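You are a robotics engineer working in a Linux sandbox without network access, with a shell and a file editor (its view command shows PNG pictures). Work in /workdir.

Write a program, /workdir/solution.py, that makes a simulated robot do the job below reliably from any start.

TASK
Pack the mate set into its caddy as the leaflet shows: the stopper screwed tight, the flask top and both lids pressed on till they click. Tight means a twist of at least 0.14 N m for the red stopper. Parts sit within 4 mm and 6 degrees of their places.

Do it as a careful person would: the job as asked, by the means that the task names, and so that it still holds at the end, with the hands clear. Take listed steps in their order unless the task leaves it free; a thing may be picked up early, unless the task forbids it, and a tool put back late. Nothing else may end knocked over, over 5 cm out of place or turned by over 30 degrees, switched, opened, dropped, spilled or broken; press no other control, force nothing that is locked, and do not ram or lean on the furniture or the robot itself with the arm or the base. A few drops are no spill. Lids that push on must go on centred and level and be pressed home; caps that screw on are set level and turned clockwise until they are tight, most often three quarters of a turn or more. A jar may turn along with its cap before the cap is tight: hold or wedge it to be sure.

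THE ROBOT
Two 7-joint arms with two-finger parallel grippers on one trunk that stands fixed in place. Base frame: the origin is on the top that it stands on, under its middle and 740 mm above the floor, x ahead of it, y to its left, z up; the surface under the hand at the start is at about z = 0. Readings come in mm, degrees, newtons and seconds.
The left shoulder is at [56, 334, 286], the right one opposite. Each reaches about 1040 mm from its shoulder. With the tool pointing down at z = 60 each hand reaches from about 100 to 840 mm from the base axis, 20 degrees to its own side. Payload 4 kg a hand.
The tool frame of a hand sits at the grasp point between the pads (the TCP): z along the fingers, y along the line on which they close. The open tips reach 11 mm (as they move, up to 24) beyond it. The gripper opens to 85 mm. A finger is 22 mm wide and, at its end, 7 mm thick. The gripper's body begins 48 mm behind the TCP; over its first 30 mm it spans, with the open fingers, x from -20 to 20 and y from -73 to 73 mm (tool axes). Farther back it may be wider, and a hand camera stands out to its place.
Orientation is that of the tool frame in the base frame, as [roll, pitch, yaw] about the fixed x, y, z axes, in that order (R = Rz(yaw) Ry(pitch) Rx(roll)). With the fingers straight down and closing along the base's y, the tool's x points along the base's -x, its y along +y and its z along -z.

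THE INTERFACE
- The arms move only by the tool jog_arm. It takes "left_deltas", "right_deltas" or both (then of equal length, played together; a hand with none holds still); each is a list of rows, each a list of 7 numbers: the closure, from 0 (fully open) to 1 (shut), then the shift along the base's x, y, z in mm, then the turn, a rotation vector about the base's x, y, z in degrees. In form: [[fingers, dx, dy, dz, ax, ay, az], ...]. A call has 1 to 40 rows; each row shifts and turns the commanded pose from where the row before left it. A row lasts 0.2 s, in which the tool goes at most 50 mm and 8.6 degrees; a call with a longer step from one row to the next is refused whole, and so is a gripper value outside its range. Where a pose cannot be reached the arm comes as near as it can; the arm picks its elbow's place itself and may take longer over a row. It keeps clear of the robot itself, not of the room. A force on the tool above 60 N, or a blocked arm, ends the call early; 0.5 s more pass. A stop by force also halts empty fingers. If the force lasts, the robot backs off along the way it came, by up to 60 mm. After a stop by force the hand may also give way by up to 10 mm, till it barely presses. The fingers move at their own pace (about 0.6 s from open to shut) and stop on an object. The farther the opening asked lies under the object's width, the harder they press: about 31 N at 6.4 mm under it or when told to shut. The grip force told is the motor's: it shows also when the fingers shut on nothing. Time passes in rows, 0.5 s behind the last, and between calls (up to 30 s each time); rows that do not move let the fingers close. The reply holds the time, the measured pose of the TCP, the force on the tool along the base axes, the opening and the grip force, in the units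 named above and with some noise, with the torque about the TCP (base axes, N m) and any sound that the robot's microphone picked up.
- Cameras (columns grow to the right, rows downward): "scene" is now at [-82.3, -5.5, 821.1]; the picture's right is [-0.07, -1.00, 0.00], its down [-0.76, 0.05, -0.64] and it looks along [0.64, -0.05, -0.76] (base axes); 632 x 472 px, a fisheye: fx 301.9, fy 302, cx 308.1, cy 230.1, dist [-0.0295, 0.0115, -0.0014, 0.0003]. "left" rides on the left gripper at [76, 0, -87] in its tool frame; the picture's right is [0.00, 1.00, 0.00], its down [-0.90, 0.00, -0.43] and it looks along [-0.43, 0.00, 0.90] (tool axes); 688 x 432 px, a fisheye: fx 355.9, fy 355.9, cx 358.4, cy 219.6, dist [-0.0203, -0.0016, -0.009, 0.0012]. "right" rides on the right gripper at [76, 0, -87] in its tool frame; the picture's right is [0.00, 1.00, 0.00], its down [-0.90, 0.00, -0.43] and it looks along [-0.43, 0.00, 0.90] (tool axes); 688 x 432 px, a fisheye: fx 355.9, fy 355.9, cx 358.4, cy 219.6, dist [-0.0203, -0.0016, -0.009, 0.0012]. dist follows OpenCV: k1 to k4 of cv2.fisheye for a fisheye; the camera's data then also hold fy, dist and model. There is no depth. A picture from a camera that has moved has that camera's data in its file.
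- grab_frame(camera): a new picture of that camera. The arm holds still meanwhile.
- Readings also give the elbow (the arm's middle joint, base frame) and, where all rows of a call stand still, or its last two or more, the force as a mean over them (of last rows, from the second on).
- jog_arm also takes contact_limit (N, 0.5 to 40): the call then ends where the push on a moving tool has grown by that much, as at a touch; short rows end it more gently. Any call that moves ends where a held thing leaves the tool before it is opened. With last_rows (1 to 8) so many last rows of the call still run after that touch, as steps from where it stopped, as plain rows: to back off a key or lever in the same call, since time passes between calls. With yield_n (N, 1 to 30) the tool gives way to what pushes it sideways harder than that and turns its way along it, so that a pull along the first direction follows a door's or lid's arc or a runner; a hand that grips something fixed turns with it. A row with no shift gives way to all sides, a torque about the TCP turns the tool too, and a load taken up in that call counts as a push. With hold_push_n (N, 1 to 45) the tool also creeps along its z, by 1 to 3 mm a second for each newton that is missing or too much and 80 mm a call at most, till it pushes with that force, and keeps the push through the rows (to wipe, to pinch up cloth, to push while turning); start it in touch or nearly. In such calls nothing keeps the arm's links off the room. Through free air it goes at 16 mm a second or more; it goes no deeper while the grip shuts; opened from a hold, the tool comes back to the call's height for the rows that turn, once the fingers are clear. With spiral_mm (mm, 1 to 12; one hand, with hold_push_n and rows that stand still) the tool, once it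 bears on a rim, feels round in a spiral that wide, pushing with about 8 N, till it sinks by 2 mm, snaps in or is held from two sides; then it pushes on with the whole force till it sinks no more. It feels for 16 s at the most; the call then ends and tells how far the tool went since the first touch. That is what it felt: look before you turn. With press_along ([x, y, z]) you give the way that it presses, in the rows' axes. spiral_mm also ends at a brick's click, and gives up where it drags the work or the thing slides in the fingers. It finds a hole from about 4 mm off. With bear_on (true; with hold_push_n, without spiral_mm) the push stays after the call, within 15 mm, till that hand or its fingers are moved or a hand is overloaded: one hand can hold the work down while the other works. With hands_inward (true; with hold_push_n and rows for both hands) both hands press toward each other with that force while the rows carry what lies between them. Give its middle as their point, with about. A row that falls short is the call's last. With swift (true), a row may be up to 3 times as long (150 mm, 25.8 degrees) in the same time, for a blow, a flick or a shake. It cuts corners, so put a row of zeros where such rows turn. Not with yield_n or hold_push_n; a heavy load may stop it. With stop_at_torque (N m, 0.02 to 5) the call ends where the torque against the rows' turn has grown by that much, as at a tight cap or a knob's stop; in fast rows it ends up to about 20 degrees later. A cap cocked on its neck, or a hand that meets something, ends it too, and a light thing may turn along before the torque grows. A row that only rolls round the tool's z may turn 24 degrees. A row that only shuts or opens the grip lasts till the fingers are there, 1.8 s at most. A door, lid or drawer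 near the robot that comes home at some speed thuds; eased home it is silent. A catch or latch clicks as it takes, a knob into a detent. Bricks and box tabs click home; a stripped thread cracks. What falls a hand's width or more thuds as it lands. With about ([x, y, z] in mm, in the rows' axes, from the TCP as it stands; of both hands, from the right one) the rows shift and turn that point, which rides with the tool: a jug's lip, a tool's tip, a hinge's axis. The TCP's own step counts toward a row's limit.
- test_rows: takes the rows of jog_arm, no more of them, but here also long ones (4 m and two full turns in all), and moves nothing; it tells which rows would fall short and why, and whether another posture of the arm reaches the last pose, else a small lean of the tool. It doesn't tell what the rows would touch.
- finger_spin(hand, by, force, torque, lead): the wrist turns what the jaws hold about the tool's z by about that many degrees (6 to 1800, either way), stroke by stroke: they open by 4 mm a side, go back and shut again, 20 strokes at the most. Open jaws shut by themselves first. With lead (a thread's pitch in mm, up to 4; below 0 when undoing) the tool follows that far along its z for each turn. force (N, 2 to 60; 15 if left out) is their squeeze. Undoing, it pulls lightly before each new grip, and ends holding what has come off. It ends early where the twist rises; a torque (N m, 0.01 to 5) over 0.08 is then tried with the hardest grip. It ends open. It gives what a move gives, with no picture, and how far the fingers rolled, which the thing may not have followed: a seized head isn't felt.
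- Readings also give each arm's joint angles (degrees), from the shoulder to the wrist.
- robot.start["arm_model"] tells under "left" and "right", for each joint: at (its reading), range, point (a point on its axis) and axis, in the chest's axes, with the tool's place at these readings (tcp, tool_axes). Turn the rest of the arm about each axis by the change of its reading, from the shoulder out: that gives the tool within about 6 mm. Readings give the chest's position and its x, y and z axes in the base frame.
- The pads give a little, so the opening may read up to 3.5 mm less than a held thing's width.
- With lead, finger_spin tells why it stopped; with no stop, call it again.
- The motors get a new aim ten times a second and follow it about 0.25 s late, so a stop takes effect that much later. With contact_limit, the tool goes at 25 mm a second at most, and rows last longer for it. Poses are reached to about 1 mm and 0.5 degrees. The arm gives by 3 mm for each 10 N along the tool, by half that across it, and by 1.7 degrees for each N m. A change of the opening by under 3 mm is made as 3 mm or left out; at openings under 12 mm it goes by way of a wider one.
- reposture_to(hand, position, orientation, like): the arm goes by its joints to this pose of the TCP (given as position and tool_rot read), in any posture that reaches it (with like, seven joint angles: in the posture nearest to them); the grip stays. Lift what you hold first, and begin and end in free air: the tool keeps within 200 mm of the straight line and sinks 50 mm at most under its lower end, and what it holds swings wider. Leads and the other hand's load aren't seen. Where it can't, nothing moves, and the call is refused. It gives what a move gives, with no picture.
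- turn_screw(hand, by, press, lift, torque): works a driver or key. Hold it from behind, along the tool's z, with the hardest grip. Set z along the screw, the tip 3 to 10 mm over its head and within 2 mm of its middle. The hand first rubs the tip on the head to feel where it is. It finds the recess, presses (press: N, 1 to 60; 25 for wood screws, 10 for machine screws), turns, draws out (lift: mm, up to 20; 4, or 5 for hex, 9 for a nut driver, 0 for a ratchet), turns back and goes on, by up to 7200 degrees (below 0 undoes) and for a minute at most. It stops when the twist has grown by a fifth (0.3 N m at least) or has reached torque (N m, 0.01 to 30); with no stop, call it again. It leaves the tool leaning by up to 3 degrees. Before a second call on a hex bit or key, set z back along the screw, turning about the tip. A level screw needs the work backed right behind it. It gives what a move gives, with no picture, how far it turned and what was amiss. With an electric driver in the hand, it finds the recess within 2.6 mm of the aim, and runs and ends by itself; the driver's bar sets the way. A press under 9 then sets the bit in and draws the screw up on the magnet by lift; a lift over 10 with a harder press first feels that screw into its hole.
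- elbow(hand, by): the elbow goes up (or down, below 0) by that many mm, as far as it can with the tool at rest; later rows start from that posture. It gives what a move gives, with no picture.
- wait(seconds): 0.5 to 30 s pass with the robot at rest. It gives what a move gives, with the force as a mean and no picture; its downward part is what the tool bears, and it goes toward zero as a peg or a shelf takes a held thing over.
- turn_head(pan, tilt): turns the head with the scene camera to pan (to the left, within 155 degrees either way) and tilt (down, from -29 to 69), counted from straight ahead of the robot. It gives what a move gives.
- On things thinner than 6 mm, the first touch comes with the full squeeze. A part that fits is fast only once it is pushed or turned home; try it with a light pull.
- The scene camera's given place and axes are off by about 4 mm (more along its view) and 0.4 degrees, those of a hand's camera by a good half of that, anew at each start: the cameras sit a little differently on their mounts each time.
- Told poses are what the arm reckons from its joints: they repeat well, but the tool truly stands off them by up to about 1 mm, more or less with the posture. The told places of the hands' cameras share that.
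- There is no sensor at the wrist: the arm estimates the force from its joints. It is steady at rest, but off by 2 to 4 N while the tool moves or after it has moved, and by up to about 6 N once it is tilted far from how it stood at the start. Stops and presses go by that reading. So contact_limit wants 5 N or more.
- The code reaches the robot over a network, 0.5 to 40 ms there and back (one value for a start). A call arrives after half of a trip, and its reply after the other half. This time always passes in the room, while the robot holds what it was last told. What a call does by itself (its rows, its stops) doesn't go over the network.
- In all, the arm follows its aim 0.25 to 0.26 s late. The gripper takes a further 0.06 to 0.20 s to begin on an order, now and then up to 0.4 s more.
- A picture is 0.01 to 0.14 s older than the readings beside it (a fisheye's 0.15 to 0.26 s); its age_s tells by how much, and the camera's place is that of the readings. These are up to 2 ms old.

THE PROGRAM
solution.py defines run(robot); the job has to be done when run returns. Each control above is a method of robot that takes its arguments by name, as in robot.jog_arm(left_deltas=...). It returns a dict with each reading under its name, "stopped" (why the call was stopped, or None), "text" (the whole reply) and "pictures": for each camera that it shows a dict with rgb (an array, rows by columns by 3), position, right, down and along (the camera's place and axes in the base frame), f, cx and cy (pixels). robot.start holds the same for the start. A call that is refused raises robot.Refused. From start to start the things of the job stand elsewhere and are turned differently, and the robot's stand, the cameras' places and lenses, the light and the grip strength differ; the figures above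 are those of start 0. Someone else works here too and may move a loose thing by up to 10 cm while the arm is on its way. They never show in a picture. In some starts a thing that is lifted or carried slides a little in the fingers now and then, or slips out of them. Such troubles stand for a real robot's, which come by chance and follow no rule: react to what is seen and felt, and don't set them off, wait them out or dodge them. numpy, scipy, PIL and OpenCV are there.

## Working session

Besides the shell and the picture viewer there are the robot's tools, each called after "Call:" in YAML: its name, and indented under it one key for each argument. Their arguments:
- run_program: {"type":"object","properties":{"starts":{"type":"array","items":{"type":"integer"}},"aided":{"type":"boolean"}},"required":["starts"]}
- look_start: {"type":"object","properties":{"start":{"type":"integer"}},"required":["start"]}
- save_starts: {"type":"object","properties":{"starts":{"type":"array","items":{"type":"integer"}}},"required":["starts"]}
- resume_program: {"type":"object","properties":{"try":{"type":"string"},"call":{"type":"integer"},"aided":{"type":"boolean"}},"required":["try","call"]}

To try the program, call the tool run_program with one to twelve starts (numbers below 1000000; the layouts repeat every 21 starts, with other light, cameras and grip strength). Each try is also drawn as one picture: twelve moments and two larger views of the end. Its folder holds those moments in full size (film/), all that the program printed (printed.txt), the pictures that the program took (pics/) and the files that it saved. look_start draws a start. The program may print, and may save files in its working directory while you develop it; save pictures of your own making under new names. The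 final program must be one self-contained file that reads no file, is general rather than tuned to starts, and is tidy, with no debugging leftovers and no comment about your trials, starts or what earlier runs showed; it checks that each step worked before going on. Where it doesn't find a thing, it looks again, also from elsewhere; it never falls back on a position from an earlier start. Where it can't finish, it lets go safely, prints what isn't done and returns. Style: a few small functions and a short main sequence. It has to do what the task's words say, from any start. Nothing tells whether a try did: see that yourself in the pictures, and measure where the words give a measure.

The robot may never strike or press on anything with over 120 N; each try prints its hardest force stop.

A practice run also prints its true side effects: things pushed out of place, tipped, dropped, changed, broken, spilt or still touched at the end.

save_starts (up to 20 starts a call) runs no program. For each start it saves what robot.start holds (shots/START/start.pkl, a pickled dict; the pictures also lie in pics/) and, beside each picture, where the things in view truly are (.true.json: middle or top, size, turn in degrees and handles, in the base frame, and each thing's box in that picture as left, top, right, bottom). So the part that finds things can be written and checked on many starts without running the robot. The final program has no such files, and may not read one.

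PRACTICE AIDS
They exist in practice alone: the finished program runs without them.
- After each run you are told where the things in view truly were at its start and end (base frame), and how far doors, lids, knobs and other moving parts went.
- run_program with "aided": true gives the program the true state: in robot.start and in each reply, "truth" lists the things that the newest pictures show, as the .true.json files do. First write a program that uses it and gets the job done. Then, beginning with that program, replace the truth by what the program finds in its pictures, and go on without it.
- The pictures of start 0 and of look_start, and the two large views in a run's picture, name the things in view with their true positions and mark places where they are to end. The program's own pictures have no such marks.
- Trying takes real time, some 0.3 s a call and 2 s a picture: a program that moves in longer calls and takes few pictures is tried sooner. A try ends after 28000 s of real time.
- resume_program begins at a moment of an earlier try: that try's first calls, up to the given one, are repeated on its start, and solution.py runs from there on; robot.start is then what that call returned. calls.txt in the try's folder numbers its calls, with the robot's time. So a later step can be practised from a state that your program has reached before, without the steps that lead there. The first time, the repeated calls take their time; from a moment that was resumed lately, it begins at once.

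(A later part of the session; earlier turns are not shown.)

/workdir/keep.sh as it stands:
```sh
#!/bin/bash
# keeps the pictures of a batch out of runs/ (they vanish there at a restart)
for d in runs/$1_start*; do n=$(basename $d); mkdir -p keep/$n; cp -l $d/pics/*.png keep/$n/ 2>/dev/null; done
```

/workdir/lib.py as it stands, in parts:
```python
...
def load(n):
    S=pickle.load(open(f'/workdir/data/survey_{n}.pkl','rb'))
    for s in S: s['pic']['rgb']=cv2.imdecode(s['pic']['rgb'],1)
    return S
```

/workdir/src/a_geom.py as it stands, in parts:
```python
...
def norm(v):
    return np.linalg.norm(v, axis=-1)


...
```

```bash
cd /workdir && ./keep.sh 043 >/dev/null 2>&1; df -h . | tail -1; ls runs/043_start175 | head -20
```

```text
/dev/vda        252G   15G   67G  19% /
calls.pkl
calls.txt
film
film.png
log.txt
pics
printed.txt
solution.py
world.pkl
```

View /workdir/runs/043_start175/film.png

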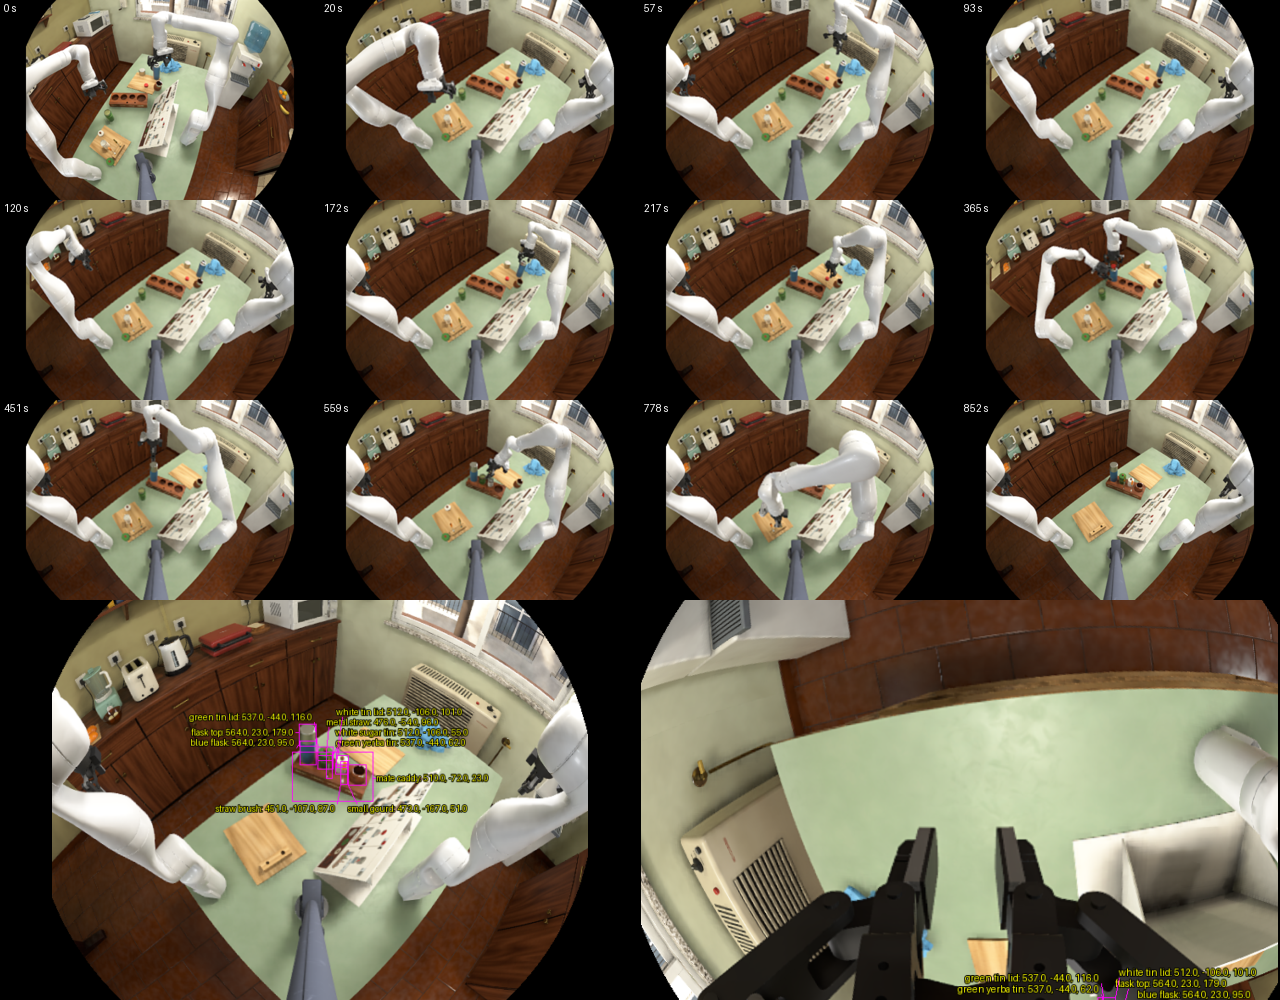

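```bash
cd /workdir && cat devwrap.py | head -120; cat ev.sh ev2.sh lg.sh keep.sh; tail -15 runs/043_start171/log.txt | cut -c1-250
```

```text
# ======== development wrapper (not part of the program)
import pickle, sys, time, traceback
np.set_printoptions(precision=1, suppress=True, linewidth=220)
_N={'flask':'blue flask','stopper':'red stopper','flask top':'flask top','green tin':'green yerba tin','white tin':'white sugar tin','green lid':'green tin lid','white lid':'white tin lid','gourd':'small gourd','straw':'metal straw','brush':'straw brush','caddy':'mate caddy','leaflet':'mate set leaflet'}
_S=dict(truth={},clock=0,calls=[],f=None,n=0,pics=0,cell=None,cpu=0.0)
def _log(*a):
    if _S['f']: print(f"{_S['n']:4d} {_S['clock']:6.1f}",*a,file=_S['f'],flush=True)
def _stack():
    f=sys._getframe(2); o=[]
    while f:
        if f.f_code.co_name not in('do','jog','call','persist','run','_run','wrapped','<module>','<genexpr>','<listcomp>','<lambda>'): o.append(f.f_code.co_name)
        if f.f_code.co_name=='_run': break
        f=f.f_back
    return '>'.join(o[::-1][-4:])
class _Spy:
    def __init__(s,robot): s.robot,s.start,s.Refused=robot,robot.start,robot.Refused
    def __getattr__(s,name):
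        def call(**kw):
            _S['n']+=1
            if _S['clock']>_S.get('limit',1900): raise RuntimeError('too long')
            try: r=getattr(s.robot,name)(**kw)
            except s.Refused as e:
                _S['calls'].append((name,kw,str(e))); _log(name,_stack(),'REFUSED',str(e)[:300]); raise
            keep={k:v for k,v in r.items() if k!='pictures'}
            keep['pictures']={k:dict(p,rgb=_S['pics']+i) for i,(k,p) in enumerate((r.get('pictures') or {}).items())}; _S['pics']+=len(keep['pictures'])
            _S['calls'].append((name,kw,keep)); _S['clock']=r.get('clock',_S['clock'])
            if r.get('pictures'): _S['truth'].update({t['name']:t for t in r.get('truth') or []})
            side=kw.get('hand') or ('left' if 'left_deltas' in kw else 'right' if 'right_deltas' in kw else None)
            t=f"{side[0]} p{np.array(r[side+'_position'])} F{np.array(r[side+'_wrist_force'])} w{r[side+'_width']}" if side else kw.get('camera','')
            if name=='reposture_to': t+=f" q{np.round(r[side+'_joint angles']).astype(int)}"
            _log(name[:6],_stack(),t,*(['STOP',str(r['stopped'])[:260]] if r.get('stopped') else []),*(['HEARD',r['heard']] if r.get('heard') else []))
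            if name=='finger_spin' or 'spiral_mm' in kw: _log('TEXT',r['text'][:200],'...',r['text'][-500:].replace('\n',' '))
            return r
        return call
def _vs(thing,place):
    t=_S['truth'].get(_N[thing.name]); m=apply(place,[UP*thing.height/2])[0]; s=f"{m} T{angle(place[:3,2],UP):.0f}"
    return s+(f" err{m-t['centre']} t{t['tilt']}" if t else '')
_O={}
def _wrap(name,tell):
    inner=_O[name]=globals()[name]
    def wrapped(*a,**k):
        t0=time.process_time(); r=inner(*a,**k); s=tell(r,*a,**k)
        if s: _log(f'  {name}',s,f'({time.process_time()-t0:.1f}s)')
        return r
    globals()[name]=wrapped
def _caller(): return sys._getframe(3).f_code.co_name
_wrap('fit',lambda r,th,p,v,*a,**k: None if _caller() in('identify','measure_grip','measured','<listcomp>','seen_at_seat') else f"{th.name} v{len(v)} share {r[1]:.2f} {_vs(th,r[0])}"+(f" mount {r[2][:3,3]} {Rotation.from_matrix(r[2][:3,:3]).as_rotvec(degrees=True).round(2).tolist()}" if k.get('mount_give') else ''))
_wrap('search',lambda r,th,v,*a: f"{th.name} v{len(v)} {np.round(r[1],2).tolist()} {_vs(th,r[0][0])}")
_wrap('identify',lambda r,c,th,v,**k: f"{th.name} {_vs(th,th.place)} share {_O['fit'](th,th.place,v,(1,1,1,1,1,1),c.solids(th),**k)[1]:.2f} like {score(th,th.place[None],v,relief(c.things(th)))[0]:.2f}"+(f" mount {r[:3,3]} {Rotation.from_matrix(r[:3,:3]).as_rotvec(degrees=True).round(2).tolist()}" if k else ''))
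_wrap('seen_at_seat',lambda r,c,th,v: f"{th.name} {r} {th.packed} {_vs(th,th.place)} like {evidence(th,th.place[None],v)[0]:.2f} off {(np.linalg.inv(seat_of(c,th).place)@th.place)[:3,3]}" if hasattr(v[0],'free') else None)
def _world(r,c):
    if 'logname' not in _S: pickle.dump(dict(bare=c.bare,table=c.table.place,clutter=[(s.place,s.half) for s in c.clutter+c.cloth.solids()],cloth=c.cloth.low,places={t.name:t.place for t in c.things()}),open('world.pkl','wb'))
    return ' '.join(f"clutter {s.place[:2,3]} {s.half}" for s in c.clutter+c.cloth.solids())+f" table {c.table.place[:2,3]}"
_wrap('survey',_world)
_wrap('measure_grip',lambda r,arm,v,g: f"{arm.load.name} share {r:.2f} grip {arm.grip[:3,3]} was {g[:3,3]} tilted {angle(arm.grip[:3,2],g[:3,2]):.1f} {_vs(arm.load,v.tool@arm.grip)}")
_wrap('plan_move',lambda r,c,p,*a: f"{p.name} "+(f"{r[0].side} {tuple(map(int,r[1].kind[1:]))} h{r[1].tool[2,3]:.0f} cost {r[1].cost:.1f} {'DRAW' if r[2] is None else 'SPARE '+str(r[2].place[:3,3].round())+' T%.0f'%angle(r[2].place[:3,2],UP) if r[2].host is None else ''}" if r else 'NONE'))
_wrap('plan_screwing',lambda r,c: f"turner {r[0].side} {tuple(map(int,r[2].kind[1:]))} h{r[2].tool[2,3]:.0f}" if r else 'NONE')
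def _setback(self,*a): Exception.__init__(self,*a); _log('SETBACK',*a)
Setback.__init__=_setback
_run0=run

def _run(robot):
    _S['f']=open(_S.get('logname','log.txt'),'w'); t0=time.time()
    import threading, os
    def bark():
        _log('WATCHDOG'); print('WATCHDOG',flush=True); pickle.dump((start,_S['calls']),open('calls.pkl','wb')); os._exit(3)
    dog=threading.Timer(8000,bark); dog.daemon=True; dog.start(); cv2.setNumThreads(1)
    try:
        import ctypes
            for n in ('openblas_set_num_threads','openblas_set_num_threads64_','scipy_openblas_set_num_threads64_'):
                with suppress(AttributeError): getattr(ctypes.CDLL(l),n)(1)
    except Exception: pass
    start={k:v for k,v in robot.start.items() if k!='pictures'}
    try: _run0(_Spy(robot))
    except Exception: _log(traceback.format_exc()); print(traceback.format_exc()[-700:])
    finally:
        if 'logname' not in _S: pickle.dump((start,_S['calls']),open('calls.pkl','wb'))
        print(f"clock {_S['clock']:.0f} real {time.time()-t0:.0f} cpu {time.process_time():.0f} calls {_S['n']} pics {_S['pics']} MB {__import__('resource').getrusage(0).ru_maxrss//1024}"); dog.cancel()
run=_run
#!/bin/bash
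# ev.sh RUN [from [to]] : events only
./lg.sh "$@" | grep -v -E "^ *([0-9]+ +)?[0-9]+ [0-9.]+ (repost|jog_ar|turn_h)" | sed -E 's/np.int64//g; s/\([0-9.]+s\)//' | awk '/ search /{s=1} / identify |SETBACK|plan_/{s=0} !(s && / fit /)'
#!/bin/bash
# ev2.sh RUN a b : all lines but fit spam
./lg.sh "$@" | sed -E 's/np.int64//g; s/\([0-9.]+s\)//; s/STOP stopped in row ([0-9]+).*/STOP \1/' | awk '/ search /{print; s=1; next} / identify |SETBACK|plan_/{s=0} !(s && / fit /)'
#!/bin/bash
# lg.sh RUN [from [to]] : compact log
awk -v a=${2:-0} -v b=${3:-99999} '$1>=a && $1<=b' runs/$1/log.txt | grep -v -E "^ *[0-9]+ +[0-9.]+ (wait|grab_f)" | sed -E 's/ +/ /g; s/\[ /[/g' | uniq -c | sed -E 's/^ +1 +//' | cut -c1-${W:-220}
#!/bin/bash
# keeps the pictures of a batch out of runs/ (they vanish there at a restart)
for d in runs/$1_start*; do n=$(basename $d); mkdir -p keep/$n; cp -l $d/pics/*.png keep/$n/ 2>/dev/null; done
 579 1079.1   seen_at_seat brush True False [ 538.9 -253.    89.5] T1 err[-4.1  1.   2.5] t1 like 0.57 off [-0.1 -2.   2.1] (0.7s)
 579 1079.1 SETBACK the brush doesn't seem to sit right
 579 1079.1   plan_move brush right (12, 180) h134 cost 0.8  (0.4s)
 580 1083.9 repost look_round>park>travel>hop l p[605.1 381.5 384.9] F[-0.4 -2.3 -1. ] w24.6 q[  0  22   1  66   9  78 130]
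 581 1087.1 repost look_round>park>travel>hop l p[225.6 615.4 372.6] F[-0.8 -0.6 -0.8] w24.6 q[-57  -5   3 100   0  75 128]
 582 1088.8 jog_ar move>inspect>look_round>fingers r p[ 226.2 -614.9  372.9] F[-0.9  0.  -0.6] w85.0
 583 1092.4 repost look_at>go>travel>hop r p[ 531.4 -253.   234.3] F[-1.5 -0.2 -0.2] w85.0 q[  9  24  -1  89   1  64 -10]
 584 1093.5 wait inspect>look_round>look_at>look 
 585 1093.5 grab_f inspect>look_round>look_at>look right
 586 1097.4 repost look_at>go>travel>hop r p[ 538.6 -302.7  225.5] F[-0.2  1.7 -3.2] w85.0 q[ -8  29   2  87 -22  69 -71]
 587 1098.5 wait inspect>look_round>look_at>look 
 588 1098.5 grab_f inspect>look_round>look_at>look right
 588 1098.5   fit caddy v2 share 0.86 [ 593.9 -208.    22.3] T0 err[-0.1 -0.  -0.7] t0 (0.2s)
 588 1098.5   seen_at_seat brush True True [ 542.5 -254.5   86.8] T1 err[-0.5 -0.5 -0.2] t1 like 0.60 off [-0.2 -0.4  0.7] (1.4s)
 589 1102.8 repost retire>park>travel>hop r p[ 225.8 -615.3  372.7] F[-1.1  1.9 -0.5] w85.0 q[-58  -5   2 100   0  75 -71]
```

```bash
cd /workdir && cat > endcheck.py <<'EOF'
import sys,glob,pickle,numpy as np
P={"blue flask":(-108,8,95),"flask top":(-108,8,179),"green yerba tin":(-36,12,62),"green tin lid":(-36,12,116),"white sugar tin":(30,16,55),"white tin lid":(30,16,101),"small gourd":(102,6,51),"metal straw":(-2,-38,96),"straw brush":(58,-38,87)}
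for d in sorted(glob.glob(f"runs/{sys.argv[1]}_start*")):
    start,calls=pickle.load(open(d+"/calls.pkl","rb")); T={}
    for n,kw,r in calls:
        if isinstance(r,dict) and r.get("pictures"):
            T.update({t["name"]:t for t in r.get("truth") or []})
    c=T["mate caddy"]; 
    if d==sorted(glob.glob(f"runs/{sys.argv[1]}_start*"))[0]: print(c)
    a=np.radians(c["turn"] if "turn" in c else c["yaw"]); R=np.array([[np.cos(a),-np.sin(a)],[np.sin(a),np.cos(a)]])
    out=[]
    for k,p in P.items():
        t=T[k]; m=np.array(t["centre"]); l=R.T@(m[:2]-np.array(c["centre"][:2]))
        out.append(f"{np.linalg.norm(np.r_[l-p[:2],m[2]-p[2]]):.1f}/{t['tilt']}")
    print(d[-8:],*out)
EOF
python3 endcheck.py 043; grep -h "seen_at_seat brush" runs/043_start*/log.txt | sed -E 's/ +/ /g' | cut -c1-150
```

```text
{'name': 'mate caddy', 'centre': [496.0, 79.0, 23.0], 'size': [296.0, 110.0, 46.0], 'yaw': -41.0, 'tilt': 0, 'foot_top_z': [0.0, 46.0]}
start163 0.7/0 0.7/0 0.4/0 0.4/0 0.9/0 0.9/0 0.4/0 0.6/0 1.1/0
start164 1.6/0 1.6/0 1.6/0 1.6/0 1.5/0 1.5/0 2.2/0 1.6/0 2.3/2
start165 1.1/0 1.1/0 1.0/0 1.0/0 1.4/0 1.4/0 1.1/0 1.5/0 0.9/1
start166 1.2/0 1.2/0 2.1/0 2.1/0 1.1/0 1.1/0 0.2/0 0.6/0 1.9/2
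start168 2.3/0 2.3/0 0.9/0 0.9/0 1.7/0 1.7/0 1.5/0 0.6/0 1.2/2
start169 0.8/0 0.8/0 0.6/0 0.6/0 0.3/0 0.3/0 1.1/0 1.1/0 1.5/1
start170 0.7/0 0.7/0 0.4/0 0.4/0 0.7/0 0.7/0 1.0/0 1.1/0 2.8/2
start171 1.1/0 1.1/0 0.6/0 0.6/0 0.7/0 0.7/0 1.0/0 1.4/0 1.1/1
start172 1.8/0 1.8/0 1.2/0 1.2/0 0.9/0 0.9/0 1.0/0 1.1/0 0.9/0
start173 0.5/0 0.5/0 1.1/0 1.1/0 0.5/0 0.5/0 1.1/0 1.6/0 1.7/0
start174 1.4/0 1.4/0 0.5/0 0.5/0 0.4/0 0.4/0 2.0/0 0.9/0 0.7/1
start175 1.2/0 1.2/0 1.0/0 1.0/0 0.2/0 0.2/0 0.7/0 0.4/0 1.5/1
 452 835.7 seen_at_seat brush True False [518. 10. 87.3] T4 err[-0. 0. 0.3] t4 like 0.53 off [-0.2 -0.5 0.6] (0.7s)
 463 859.0 seen_at_seat brush True False [517.7 10.2 86.6] T4 err[-0.3 0.2 -0.4] t4 like 0.63 off [-1.4 -0.3 1. ] (1.5s)
 487 891.4 seen_at_seat brush True False [518.1 14.1 85.3] T3 err[ 0.1 1.1 -1.7] t3 like 0.54 off [-1.1 0.6 -0.5] (0.7s)
 495 904.1 seen_at_seat brush True False [518.2 13.7 85.9] T3 err[ 0.2 0.7 -1.1] t3 like 0.62 off [-0.5 -0.2 0.3] (1.3s)
 518 935.0 seen_at_seat brush True True [514.3 12.5 86.7] T0 err[ 0.3 -0.5 -0.3] t0 like 0.53 off [ 0.2 -0.7 1.1] (0.6s)
 597 1193.0 seen_at_seat brush True False [440.7 137.8 86.4] T2 err[-0.3 0.8 -0.6] t2 like 0.54 off [-0. -1.6 0.1] (0.7s)
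 609 1219.1 seen_at_seat brush True True [440.7 136.8 86.5] T2 err[-0.3 -0.2 -0.5] t2 like 0.65 off [-0.1 -0.7 1. ] (1.3s)
 561 1086.3 seen_at_seat brush True True [640. 141.7 87.3] T0 err[ 1. -0.3 0.3] t1 like 0.56 off [ 0.6 -0.6 0.4] (0.7s)
 546 1126.9 seen_at_seat brush True True [583.9 235.6 88.6] T2 err[-1.1 -2.4 1.6] t2 like 0.49 off [-0.9 0. 1.7] (0.7s)
 546 1111.2 seen_at_seat brush True True [519.4 -3.5 87.8] T2 err[-0.6 -0.5 0.8] t2 like 0.48 off [ 0.9 -1.3 0.9] (0.6s)
 469 906.4 seen_at_seat brush True True [ 546.1 -256.2 86.7] T0 err[ 0.1 -0.2 -0.3] t1 like 0.56 off [-0.2 -0.3 0.1] (0.7s)
 519 1052.0 seen_at_seat brush True False [540. 168.1 88.4] T2 err[ 1. -1.9 1.4] t2 like 0.42 off [ 2. -0.5 2. ] (0.6s)
 529 1069.4 seen_at_seat brush True True [539.3 169.6 86.7] T2 err[ 0.3 -0.4 -0.3] t2 like 0.61 off [0.7 0.3 0.5] (1.3s)
 502 957.4 seen_at_seat brush True False [ 543.2 -258.9 87.2] T3 err[0.2 0.1 0.2] t3 like 0.49 off [-1. 0.8 1.2] (0.6s)
 509 967.7 seen_at_seat brush True False [ 543.3 -259. 86.5] T3 err[ 0.3 -0. -0.5] t3 like 0.57 off [-0.7 0.8 0.6] (1.3s)
 532 999.6 seen_at_seat brush True False [ 546.3 -253.3 86.8] T3 err[ 0.3 -0.3 -0.2] t3 like 0.56 off [1.2 1.9 0.7] (0.6s)
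 542 1019.6 seen_at_seat brush True False [ 544.8 -252.2 86.8] T3 err[-1.2 0.8 -0.2] t3 like 0.56 off [ 1.1 -0.5 0.3] (1.1s)
 555 1043.3 seen_at_seat brush True False [ 544.2 -252.5 87.2] T3 err[-1.8 0.5 0.2] t3 like 0.60 off [ 1.5 -0.8 0.2] (1.2s)
 579 1079.1 seen_at_seat brush True False [ 538.9 -253. 89.5] T1 err[-4.1 1. 2.5] t1 like 0.57 off [-0.1 -2. 2.1] (0.7s)
 588 1098.5 seen_at_seat brush True True [ 542.5 -254.5 86.8] T1 err[-0.5 -0.5 -0.2] t1 like 0.60 off [-0.2 -0.4 0.7] (1.4s)
 501 939.0 seen_at_seat brush True False [508.5 -16.3 87.3] T4 err[-0.5 -0.3 0.3] t4 like 0.60 off [-1. -1.4 0.7] (0.6s)
 511 959.5 seen_at_seat brush True False [509.3 -16.1 86.9] T4 err[ 0.3 -0.1 -0.1] t4 like 0.61 off [-0.5 -1.1 0.3] (1.2s)
 534 990.4 seen_at_seat brush True True [505.9 -17.9 87.8] T0 err[0.9 0.1 0.8] t0 like 0.50 off [ 1.1 -0.3 1.4] (0.6s)
 554 1081.3 seen_at_seat brush True False [365.7 -38.1 87.6] T4 err[0.7 0.9 0.6] t4 like 0.54 off [-0.6 -2.9 0.9] (0.7s)
 567 1109.1 seen_at_seat brush True False [364.7 -39.1 89. ] T4 err[-0.3 -0.1 2. ] t4 like 0.59 off [ 0.7 -1.7 1.6] (1.3s)
 590 1138.7 seen_at_seat brush True True [362.8 -36.1 88.9] T0 err[ 0.8 -0.1 1.9] t0 like 0.54 off [-0.1 -0.1 0.8] (0.7s)
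 549 1047.7 seen_at_seat brush True True [ 559.8 -255.8 88. ] T0 err[-0.2 0.2 1. ] t1 like 0.55 off [-0. -0.2 1.2] (0.7s)
 456 845.8 seen_at_seat brush True True [ 452.1 -108. 86.4] T2 err[ 1.1 -1. -0.6] t1 like 0.55 off [1.5 0.9 1.7] (0.6s)
```

```bash
cd /workdir && cat src/e_vision.py src/f_search.py
```

```text
# ---------------------------------------------------------------- measuring by edges

def unblocked(local, balls):
    """Whether the sight from a camera to points passes some balls; all in the camera's frame."""
    balls = balls[balls[:, 2] > 0.3 * norm(balls[:, :3])]
    along = np.minimum(unit(local) @ balls[:, :3].T, norm(local)[..., None])
    return (norm(balls[:, :3]) ** 2 - along ** 2 > (balls[:, 3] + 2.5) ** 2).all(-1)


def softened(rgb):
    return cv2.GaussianBlur(cv2.cvtColor(rgb / np.float32(255), cv2.COLOR_RGB2Lab), (0, 0), 0.7)


class Balance:
    """Learns a camera's colour cast from the commonest colour on the table."""

    CASTS = np.stack(np.meshgrid(*[np.linspace(-0.3, 0.3, 61)] * 2, indexing="ij"), -1)
    ODDS = np.exp(-(CASTS @ (1, -1) / 0.24) ** 2 - (CASTS @ (1, 1) / 0.12) ** 2)

    def __init__(self):
        self.counts = self.ODDS.copy()

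    def gains(self, view, spots):
        """Takes in what a view shows at spots on the table, and gives the gains for red, green and blue."""
        spots = spots[view.sees(spots + UP * 3)]
        colours = view.sample(view.rgb, view.project(spots)) if len(spots) else np.zeros((0, 3))
        colours = colours[(colours.min(1) > 40) & (colours.max(1) < 250)] / TABLE_COLOUR
        self.counts += np.histogram2d(*np.log(colours[:, ::2] / colours[:, 1:2]).T, 61, [(-0.305, 0.305)] * 2)[0]
        red, blue = self.CASTS.reshape(-1, 2)[np.argmax(cv2.GaussianBlur(self.counts, (0, 0), 1.5) * self.ODDS)]
        return np.exp(np.float32([-red, 0, -blue]))


class View:
    """A fisheye picture, the poses of its camera and its hand, and the balls (x, y, z, radius) that block its sight."""

    def __init__(self, picture, place, balls, tool=None):
        self.place, self.tool, self.rgb, self.gains = place, tool, picture["rgb"], np.ones(3, np.float32)
        balls = np.c_[self.local(balls[:, :3]), balls[:, 3]]
        self.blockers = balls[balls[:, 2] > 0.3 * norm(balls[:, :3])]
        self.focal, self.centre = np.array([picture["f"], picture["fy"]]), np.array([picture["cx"], picture["cy"]])
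        self.bend = np.r_[picture["dist"][::-1], 1]
        self.grain = max(0.35, np.percentile(norm(np.diff(softened(self.rgb)[::3, 100:-100], axis=1)), 35))

    @cached_property
    def lab(self):
        return softened(self.rgb)

    def local(self, points):
        return (points - self.place[:3, 3]) @ self.place[:3, :3]

    def pixels(self, local):
        off = np.maximum(np.hypot(local[..., 0], local[..., 1]), 1e-6)
        theta = np.arctan2(off, local[..., 2])
        return self.centre + self.focal * local[..., :2] * (theta * np.polyval(self.bend, theta ** 2) / off)[..., None]

    def project(self, points):
        return self.pixels(self.local(points))

    def sees(self, points, solids=()):
        local = self.local(points)
        pixels, size = self.pixels(local), np.array(self.rgb.shape[1::-1])
        seen = (pixels > 4).all(-1) & (pixels < size - 5).all(-1) & (local[..., 2] > 0.56 * norm(local))
        rays = points[..., None, :] + unit(self.place[:3, 3] - points)[..., None, :] * np.arange(2.0, 300, 9)[:, None]
        return seen & unblocked(local, self.blockers) & (clearance(rays, 0, solids, table=-100) > 1.5)

    @cached_property
    def maps(self):
        """Layers from 0 to 255: edges in eight directions, then each paint."""
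        dx, dy = (cv2.Sobel(softened(self.rgb), -1, *way) / 4 for way in ((1, 0), (0, 1)))
        strong = np.maximum(np.sqrt((dx * dx + dy * dy).sum(-1)) / self.grain - 2, 0)
        normal = np.arctan2(2 * (dx * dy).sum(-1), (dx * dx - dy * dy).sum(-1))
        layers = []
        for a in np.arange(8, dtype=np.float32) * np.pi / 4:
            edge = cv2.dilate(strong / (strong + 10) * np.maximum(np.cos(normal - a), 0) ** 2, np.ones((3, 3)))
            layers.append(1.6 * cv2.GaussianBlur(edge, (0, 0), 1.2) - cv2.blur(edge, (21, 21)))
        colours = np.minimum(self.rgb * self.gains / self.gains.min() / 255, 1)
        hue, rich, _ = cv2.split(cv2.cvtColor(cv2.GaussianBlur(colours, (0, 0), 0.8), cv2.COLOR_RGB2HSV))
        for low, high, pale, deep in PAINTS.values():
            off_hue = np.radians(np.maximum(np.abs(wrap(hue - (low + high) / 2)) - (high - low) / 2, 0)) * rich
            layers.append(np.exp(-(off_hue ** 2 + (rich - np.clip(rich, pale, deep)) ** 2) / 0.045 ** 2))
            layers[-1][(pale == 0) & (self.rgb.max(-1) > 249) & (rich > 0.1)] *= 0.4
        return np.array([np.uint8(255 * np.clip(layer, 0, 1)) for layer in layers])

    def mask(self, things):
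        """Leaves the robot and these things out of a search, but not what may lie on a plain or packed one."""
        self.free = np.zeros(self.rgb.shape[:2], np.uint8)
        cv2.circle(self.free, self.centre.astype(int).tolist(), int(self.focal[0] * 0.96), 1, -1)
        for *centre, radius in self.blockers:
            size = self.focal[0] * np.arcsin(min(1, (radius + 2.5) / norm(centre)))
            cv2.circle(self.free, self.pixels(np.array(centre)).astype(int).tolist(), int(size), 0, -1)
        for thing in things:
            local, cover = self.local(thing.hull()), np.zeros_like(self.free)
            if (local[:, 2] > 0).sum() > 2:
                cv2.fillConvexPoly(cover, cv2.convexHull(self.pixels(local[local[:, 2] > 0]).astype(np.int32)), 1)
            if thing.plain or thing.packed:
                cover &= cv2.dilate(self.maps[layer(thing.paint)], np.ones((5, 5))) > 100
            self.free[cover > 0] = 0
        self.free[[0, -1]] = self.free[:, [0, -1]] = 0

    def look_up(self, layers, pixels):
        """What the maps hold at pixels (0 to 1), and whether the sight is free there."""
        columns, rows = np.moveaxis(np.clip(pixels + 0.5, 0, np.array(self.free.shape[::-1]) - 1).astype(int), -1, 0)
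        free = self.free[rows, columns]
        return self.maps[layers, rows, columns] * free / 255, free

    def sample(self, image, pixels):
        flat = pixels.reshape(len(pixels), -1, 2).astype(np.float32)
        found = cv2.remap(image, flat, None, cv2.INTER_LINEAR, borderMode=cv2.BORDER_REPLICATE)
        return found.reshape(pixels.shape[:-1] + image.shape[2:])

    def edges_across(self, pixels, normals, reach):
        """The offsets along each normal at which there is an edge, and how sure each is (0 to 1)."""
        steps = np.arange(-reach - 1, reach + 1.1, 0.5)
        lines = pixels[:, None, None] + normals[:, None, None] * steps[:, None, None]
        lines = lines + (normals[:, ::-1] * (1, -1))[:, None, None] * np.array([-1.3, 0, 1.3])[:, None]
        colours = self.sample(self.lab, lines).mean(2)
        slope = norm(colours[:, 2:] - colours[:, :-2]) / self.grain
        before, at, after = slope[:, :-2], slope[:, 1:-1], slope[:, 2:]
        peak = (at >= before) & (at > after)
        offsets = steps[2:-2] + 0.25 * np.where(peak, (before - after) / np.minimum(before - 2 * at + after, -1e-6), 0)
        strong = np.maximum(at - 1.2, 0)
        return offsets, peak * strong / (strong + 2.5)


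def nudge(amounts):
    """The pose for a small shift (mm) and turn (degrees)."""
    return pose(amounts[..., :3]) @ turn(0, amounts[..., 3]) @ turn(1, amounts[..., 4]) @ turn(2, amounts[..., 5])


def fit(thing, place, views, give, solids=(), frame=None, mount_give=0.0):
    """Moves a thing's outline onto the edges in the views.

    give: how far it may shift and turn along the axes of frame (else the base's, at its middle);
    mount_give: the same for the camera. Gives the pose, the share of the outline that is met in the worst view,
    and the camera's correction.
    """
    frame = pose(apply(place, [UP * thing.height / 2])[0]) if frame is None else frame
    scale, inner = np.r_[give, np.zeros(6) + mount_give], np.linalg.inv(frame) @ place
    state, probes = np.zeros(12), np.r_[np.zeros((1, 12)), np.eye(12) * 0.01]
    widest = max(1.3 * max(give[:3]) * view.focal[0] / norm(view.local(frame[:3, 3])) for view in views)
    for blur in np.geomspace(np.clip(widest, 6, 20), 0.65, 14):
        amounts = (state + probes) * scale
        places, mounts = frame @ nudge(amounts[:, :6]) @ inner, nudge(amounts[:, 6:])
        rows, misses, weights, shares = [np.eye(12)], [-state], [np.ones(12)], []
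        for view in views:
            to_camera = np.linalg.inv(view.place @ mounts) @ places
            points, tangents = thing.outline(np.linalg.inv(to_camera[0])[:3, 3])
            seen = view.sees(apply(places[0], points), solids)
            if seen.sum() < 20:
                continue
            pixels = view.pixels(apply(to_camera, points[seen]))
            along = view.pixels(apply(to_camera[0], (points + tangents)[seen])) - pixels[0]
            normals, length = unit(along[:, ::-1] * (1, -1)), np.minimum(norm(along), 1.0)
            offsets, sure = view.edges_across(pixels[0], normals, int(2.5 * blur + 1))
            pull = sure * np.exp(-0.5 * (offsets / blur) ** 2)
            pick = np.arange(len(pull)), pull.argmax(1)
            rows.append(((pixels[1:] - pixels[0]) * normals).sum(-1).T / 0.01)
            misses.append(offsets[pick])
            weights.append(pull[pick] * length / (2 * blur) ** 2)
            shares.append(np.average(np.minimum(2 * pull[pick], 1), weights=length))
        rows, misses, weights = np.vstack(rows), np.concatenate(misses), np.concatenate(weights)
        state += np.linalg.solve(rows.T * weights @ rows, rows.T @ (weights * misses))
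    return frame @ nudge(state[:6] * scale[:6]) @ inner, min(shares, default=0.0), nudge(state[6:] * scale[6:])


# ---------------------------------------------------------------- searching

PITCH, TABLE = 6.0, (670, 400, 400)
FLOOR_PLAN = np.stack(np.meshgrid(np.arange(-240, 1200, PITCH), np.arange(-1100, 1100, PITCH), [0.0]), -1)[:, :, 0]


def paint_plan(paint, region, heights, views):
    """For each cell in a region of the floor plan, the share of the views that show a paint so high over it."""
    points, plan = (FLOOR_PLAN + np.multiply.outer(heights, UP))[region], np.zeros(region.shape)
    total, count = 0.0, 0.4
    for view in views:
        share, free = view.look_up(layer(paint), view.project(points))
        weight = free * np.minimum(1, 500 / norm(view.local(points))) ** 2
        total, count = total + share * weight, count + weight
    plan[region] = total / count
    return plan


def cells_at(points):
    """The columns and rows of the floor plan under points."""
    cells = np.round((points - FLOOR_PLAN[0, 0])[..., :2] / PITCH).astype(np.int32)
    return np.clip(cells, 0, np.array(FLOOR_PLAN.shape[1::-1]) - 1)


def inset(cells):
    """How far each cell of the floor plan lies inside a patch of cells."""
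    return cv2.distanceTransform(np.uint8(cells), cv2.DIST_L2, 3).clip(0, 100) * PITCH


def relief(things):
    """For each cell of the floor plan, the top of what a part could rest on there."""
    tops = np.full(FLOOR_PLAN.shape[:2], BOARD)
    hulls = [thing.hull() for thing in things if thing.plain or thing.packed]
    for hull in sorted(hulls, key=lambda hull: hull[:, 2].max()):
        cv2.fillConvexPoly(tops, cv2.convexHull(cells_at(hull)), hull[:, 2].max())
    return tops


def find_cloth(region, views):
    """The cloth is the one blue patch that is over twice as wide as the flask."""
    for view in views:
        view.mask([])
    plans = [paint_plan("blue", region, height, views) for height in (10, 65)]
    low, high = (np.uint8(plan > 0.55 * cv2.blur(plans[0], (13, 13)).max()) for plan in plans)
    near = inset(inset(cv2.medianBlur(low, 3)) < 58) < 105
    return Cloth(FLOOR_PLAN[near & (low > 0)], FLOOR_PLAN[near & (high > 0)])


def find_table(view):
    """The table's top as a box: the one of its size that covers most of its paint."""
    view.mask([])
    plan = paint_plan("table", np.ones(FLOOR_PLAN.shape[:2], bool), 0, [view])[::2, ::2] > 0.15
    offsets = np.stack(np.meshgrid(*[np.arange(-66, 67) * 2 * PITCH] * 2, [0]), -1)[:, :, 0]
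    fits = []
    for heading in range(0, 180, 2):
        shape = Solid(turn(2, heading), TABLE).distance(offsets) < 0
        cover = cv2.filter2D(plan * 1.0, -1, shape / shape.sum(), borderType=cv2.BORDER_CONSTANT)
        fits.append((cover.max(), heading, FLOOR_PLAN[::2, ::2].reshape(-1, 3)[cover.argmax()]))
    _, heading, middle = max(fits)
    return Solid(pose(middle) @ turn(2, heading), TABLE)


def evidence(thing, places, views):
    """How well edges and paints bear out a thing at each of the places (0 to 1)."""
    total, count = np.zeros((2, len(places))), np.full(len(places), 0.5)
    keys = apply(places, [thing.key])[:, 0]
    for view in views:
        seen = view.look_up(0, view.project(keys))[1] | (not isinstance(thing, Part)) > 0
        if not seen.any():
            continue
        to_camera = np.linalg.inv(view.place) @ places[seen]
        facing, points, tangents, spots, paints, beside = thing.patterns(np.linalg.inv(to_camera)[:, :3, 3])
        pixels, ahead, spots, beside = (view.pixels(apply(to_camera @ facing, some))
                                        for some in (points, points + tangents, spots, beside))
        normals = np.arctan2(ahead[..., 0] - pixels[..., 0], pixels[..., 1] - ahead[..., 1])
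        looks = [view.look_up(np.round(normals * 8 / np.pi).astype(int) % 8, pixels), view.look_up(paints, spots),
                 view.look_up(layer(thing.paint), beside)]
        inside, outside = (found.sum(1) / (free.sum(1) + 0.5) for found, free in looks[1:])
        met, free = (some.reshape(len(some), 6, -1).sum(2) for some in looks[0])
        edges = (np.sqrt(met * free).sum(1) / (free.sum(1) + 0.5)) ** 2
        weight = (looks[0][1].mean(1) * np.minimum(1, 500 / norm(view.local(keys[seen])))) ** 2
        total[:, seen] += weight * np.array([edges, inside - 0.7 * outside])
        count[seen] += weight
    edges, paint = total / count
    return np.sqrt((edges + 0.05) * np.maximum(paint + 0.3, 0.01) / 1.365)


def distinct(thing, places, scores, count, apart):
    """The best of the places, leaving out those that are like a better one."""
    ends = apply(places, [thing.key, (0, 0, 0), UP * thing.height, (100 * (not isinstance(thing, Part)), 0, 0)])
    left, kept = scores + 1e-6, []
    while len(kept) < count and left.max() > 0:
        kept.append(left.argmax())
        left[norm(ends - ends[kept[-1]]).max(1) < apart] = 0
    return places[kept], scores[kept]


def score(thing, places, views, tops):
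    """The evidence for places, weighed by how likely it is that the thing rests there."""
    columns, rows = cells_at(apply(places, [UP * thing.height / 2])[:, 0]).T
    found = np.concatenate([evidence(thing, some, views) for some in np.array_split(places, 1 + len(places) // 1500)])
    return found * thing.likelihood(places, cv2.dilate(tops, np.ones((9, 9)))[rows, columns])


def painted_places(thing, views, region, tops):
    """Poses in which a thing would rest with its key where the views show its paint."""
    for stances in thing.stances():
        keys, stride = apply(stances, [thing.key])[:, 0], 1 + int(thing.radius / 40)
        in_hole = thing.thin and len(stances) == 1
        rise = (tops - BOARD) * (not in_hole)
        plan = paint_plan(thing.paint, region, keys[0, 2] + rise, views)
        plan = cv2.GaussianBlur(plan, (0, 0), thing.radius / PITCH / 2.5)[::stride, ::stride].ravel()
        cells = (FLOOR_PLAN + np.multiply.outer(rise, UP))[::stride, ::stride].reshape(-1, 3)
        best = np.argsort(-plan)[:min(thing.guesses // len(stances), 1500, 1 + (plan > 0.35 * plan.max()).sum())]
        yield shifted(stances, cells[best, None] - keys * (1, 1, 0)).reshape(-1, 4, 4)


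def search(thing, views, region, known):
    """The likeliest places of a thing over a region of the floor plan, with their scores, the best first."""
    dice, tops = np.random.default_rng(0), relief(known if isinstance(thing, Part) else [])
    known = [other for other in known if not thing.thin or other.thin or isinstance(other, Leaflet)]
    for view in views:
        view.mask(known)
    hunches = thing.hunches[region[tuple(cells_at(thing.hunches[:, :3, 3]).T[::-1])]]
    places = np.concatenate([*painted_places(thing, views, region, tops), hunches]
                            + [[thing.place]] * (thing.place is not None))
    for view in views if len(hunches) else ():
        view.mask([other for other in known if not isinstance(other, Caddy)])
    places, scores = distinct(thing, places, score(thing, places, views, tops), 24, max(10, thing.radius / 2))
    stir = np.array([3, 3, 2.5, *[min(6, 400 / thing.height)] * 3] if isinstance(thing, Part) else [8, 8, 0, 0, 0, 3])
    for size in (1.5, 1.5, 1, 1, 0.7, 0.7, 0.5, 0.3):
        stirs = nudge(dice.normal(0, size, (len(places), 14, 6)) * stir)
        tries = about(apply(places, [thing.key]), stirs) @ places[:, None]
        tries[:, 0] = places
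        scores = score(thing, tries.reshape(-1, 4, 4), views, tops).reshape(len(places), -1)
        places, scores = tries[np.arange(len(places)), scores.argmax(1)], scores.max(1)
    return distinct(thing, places, scores, 4, max(25, thing.radius))
```

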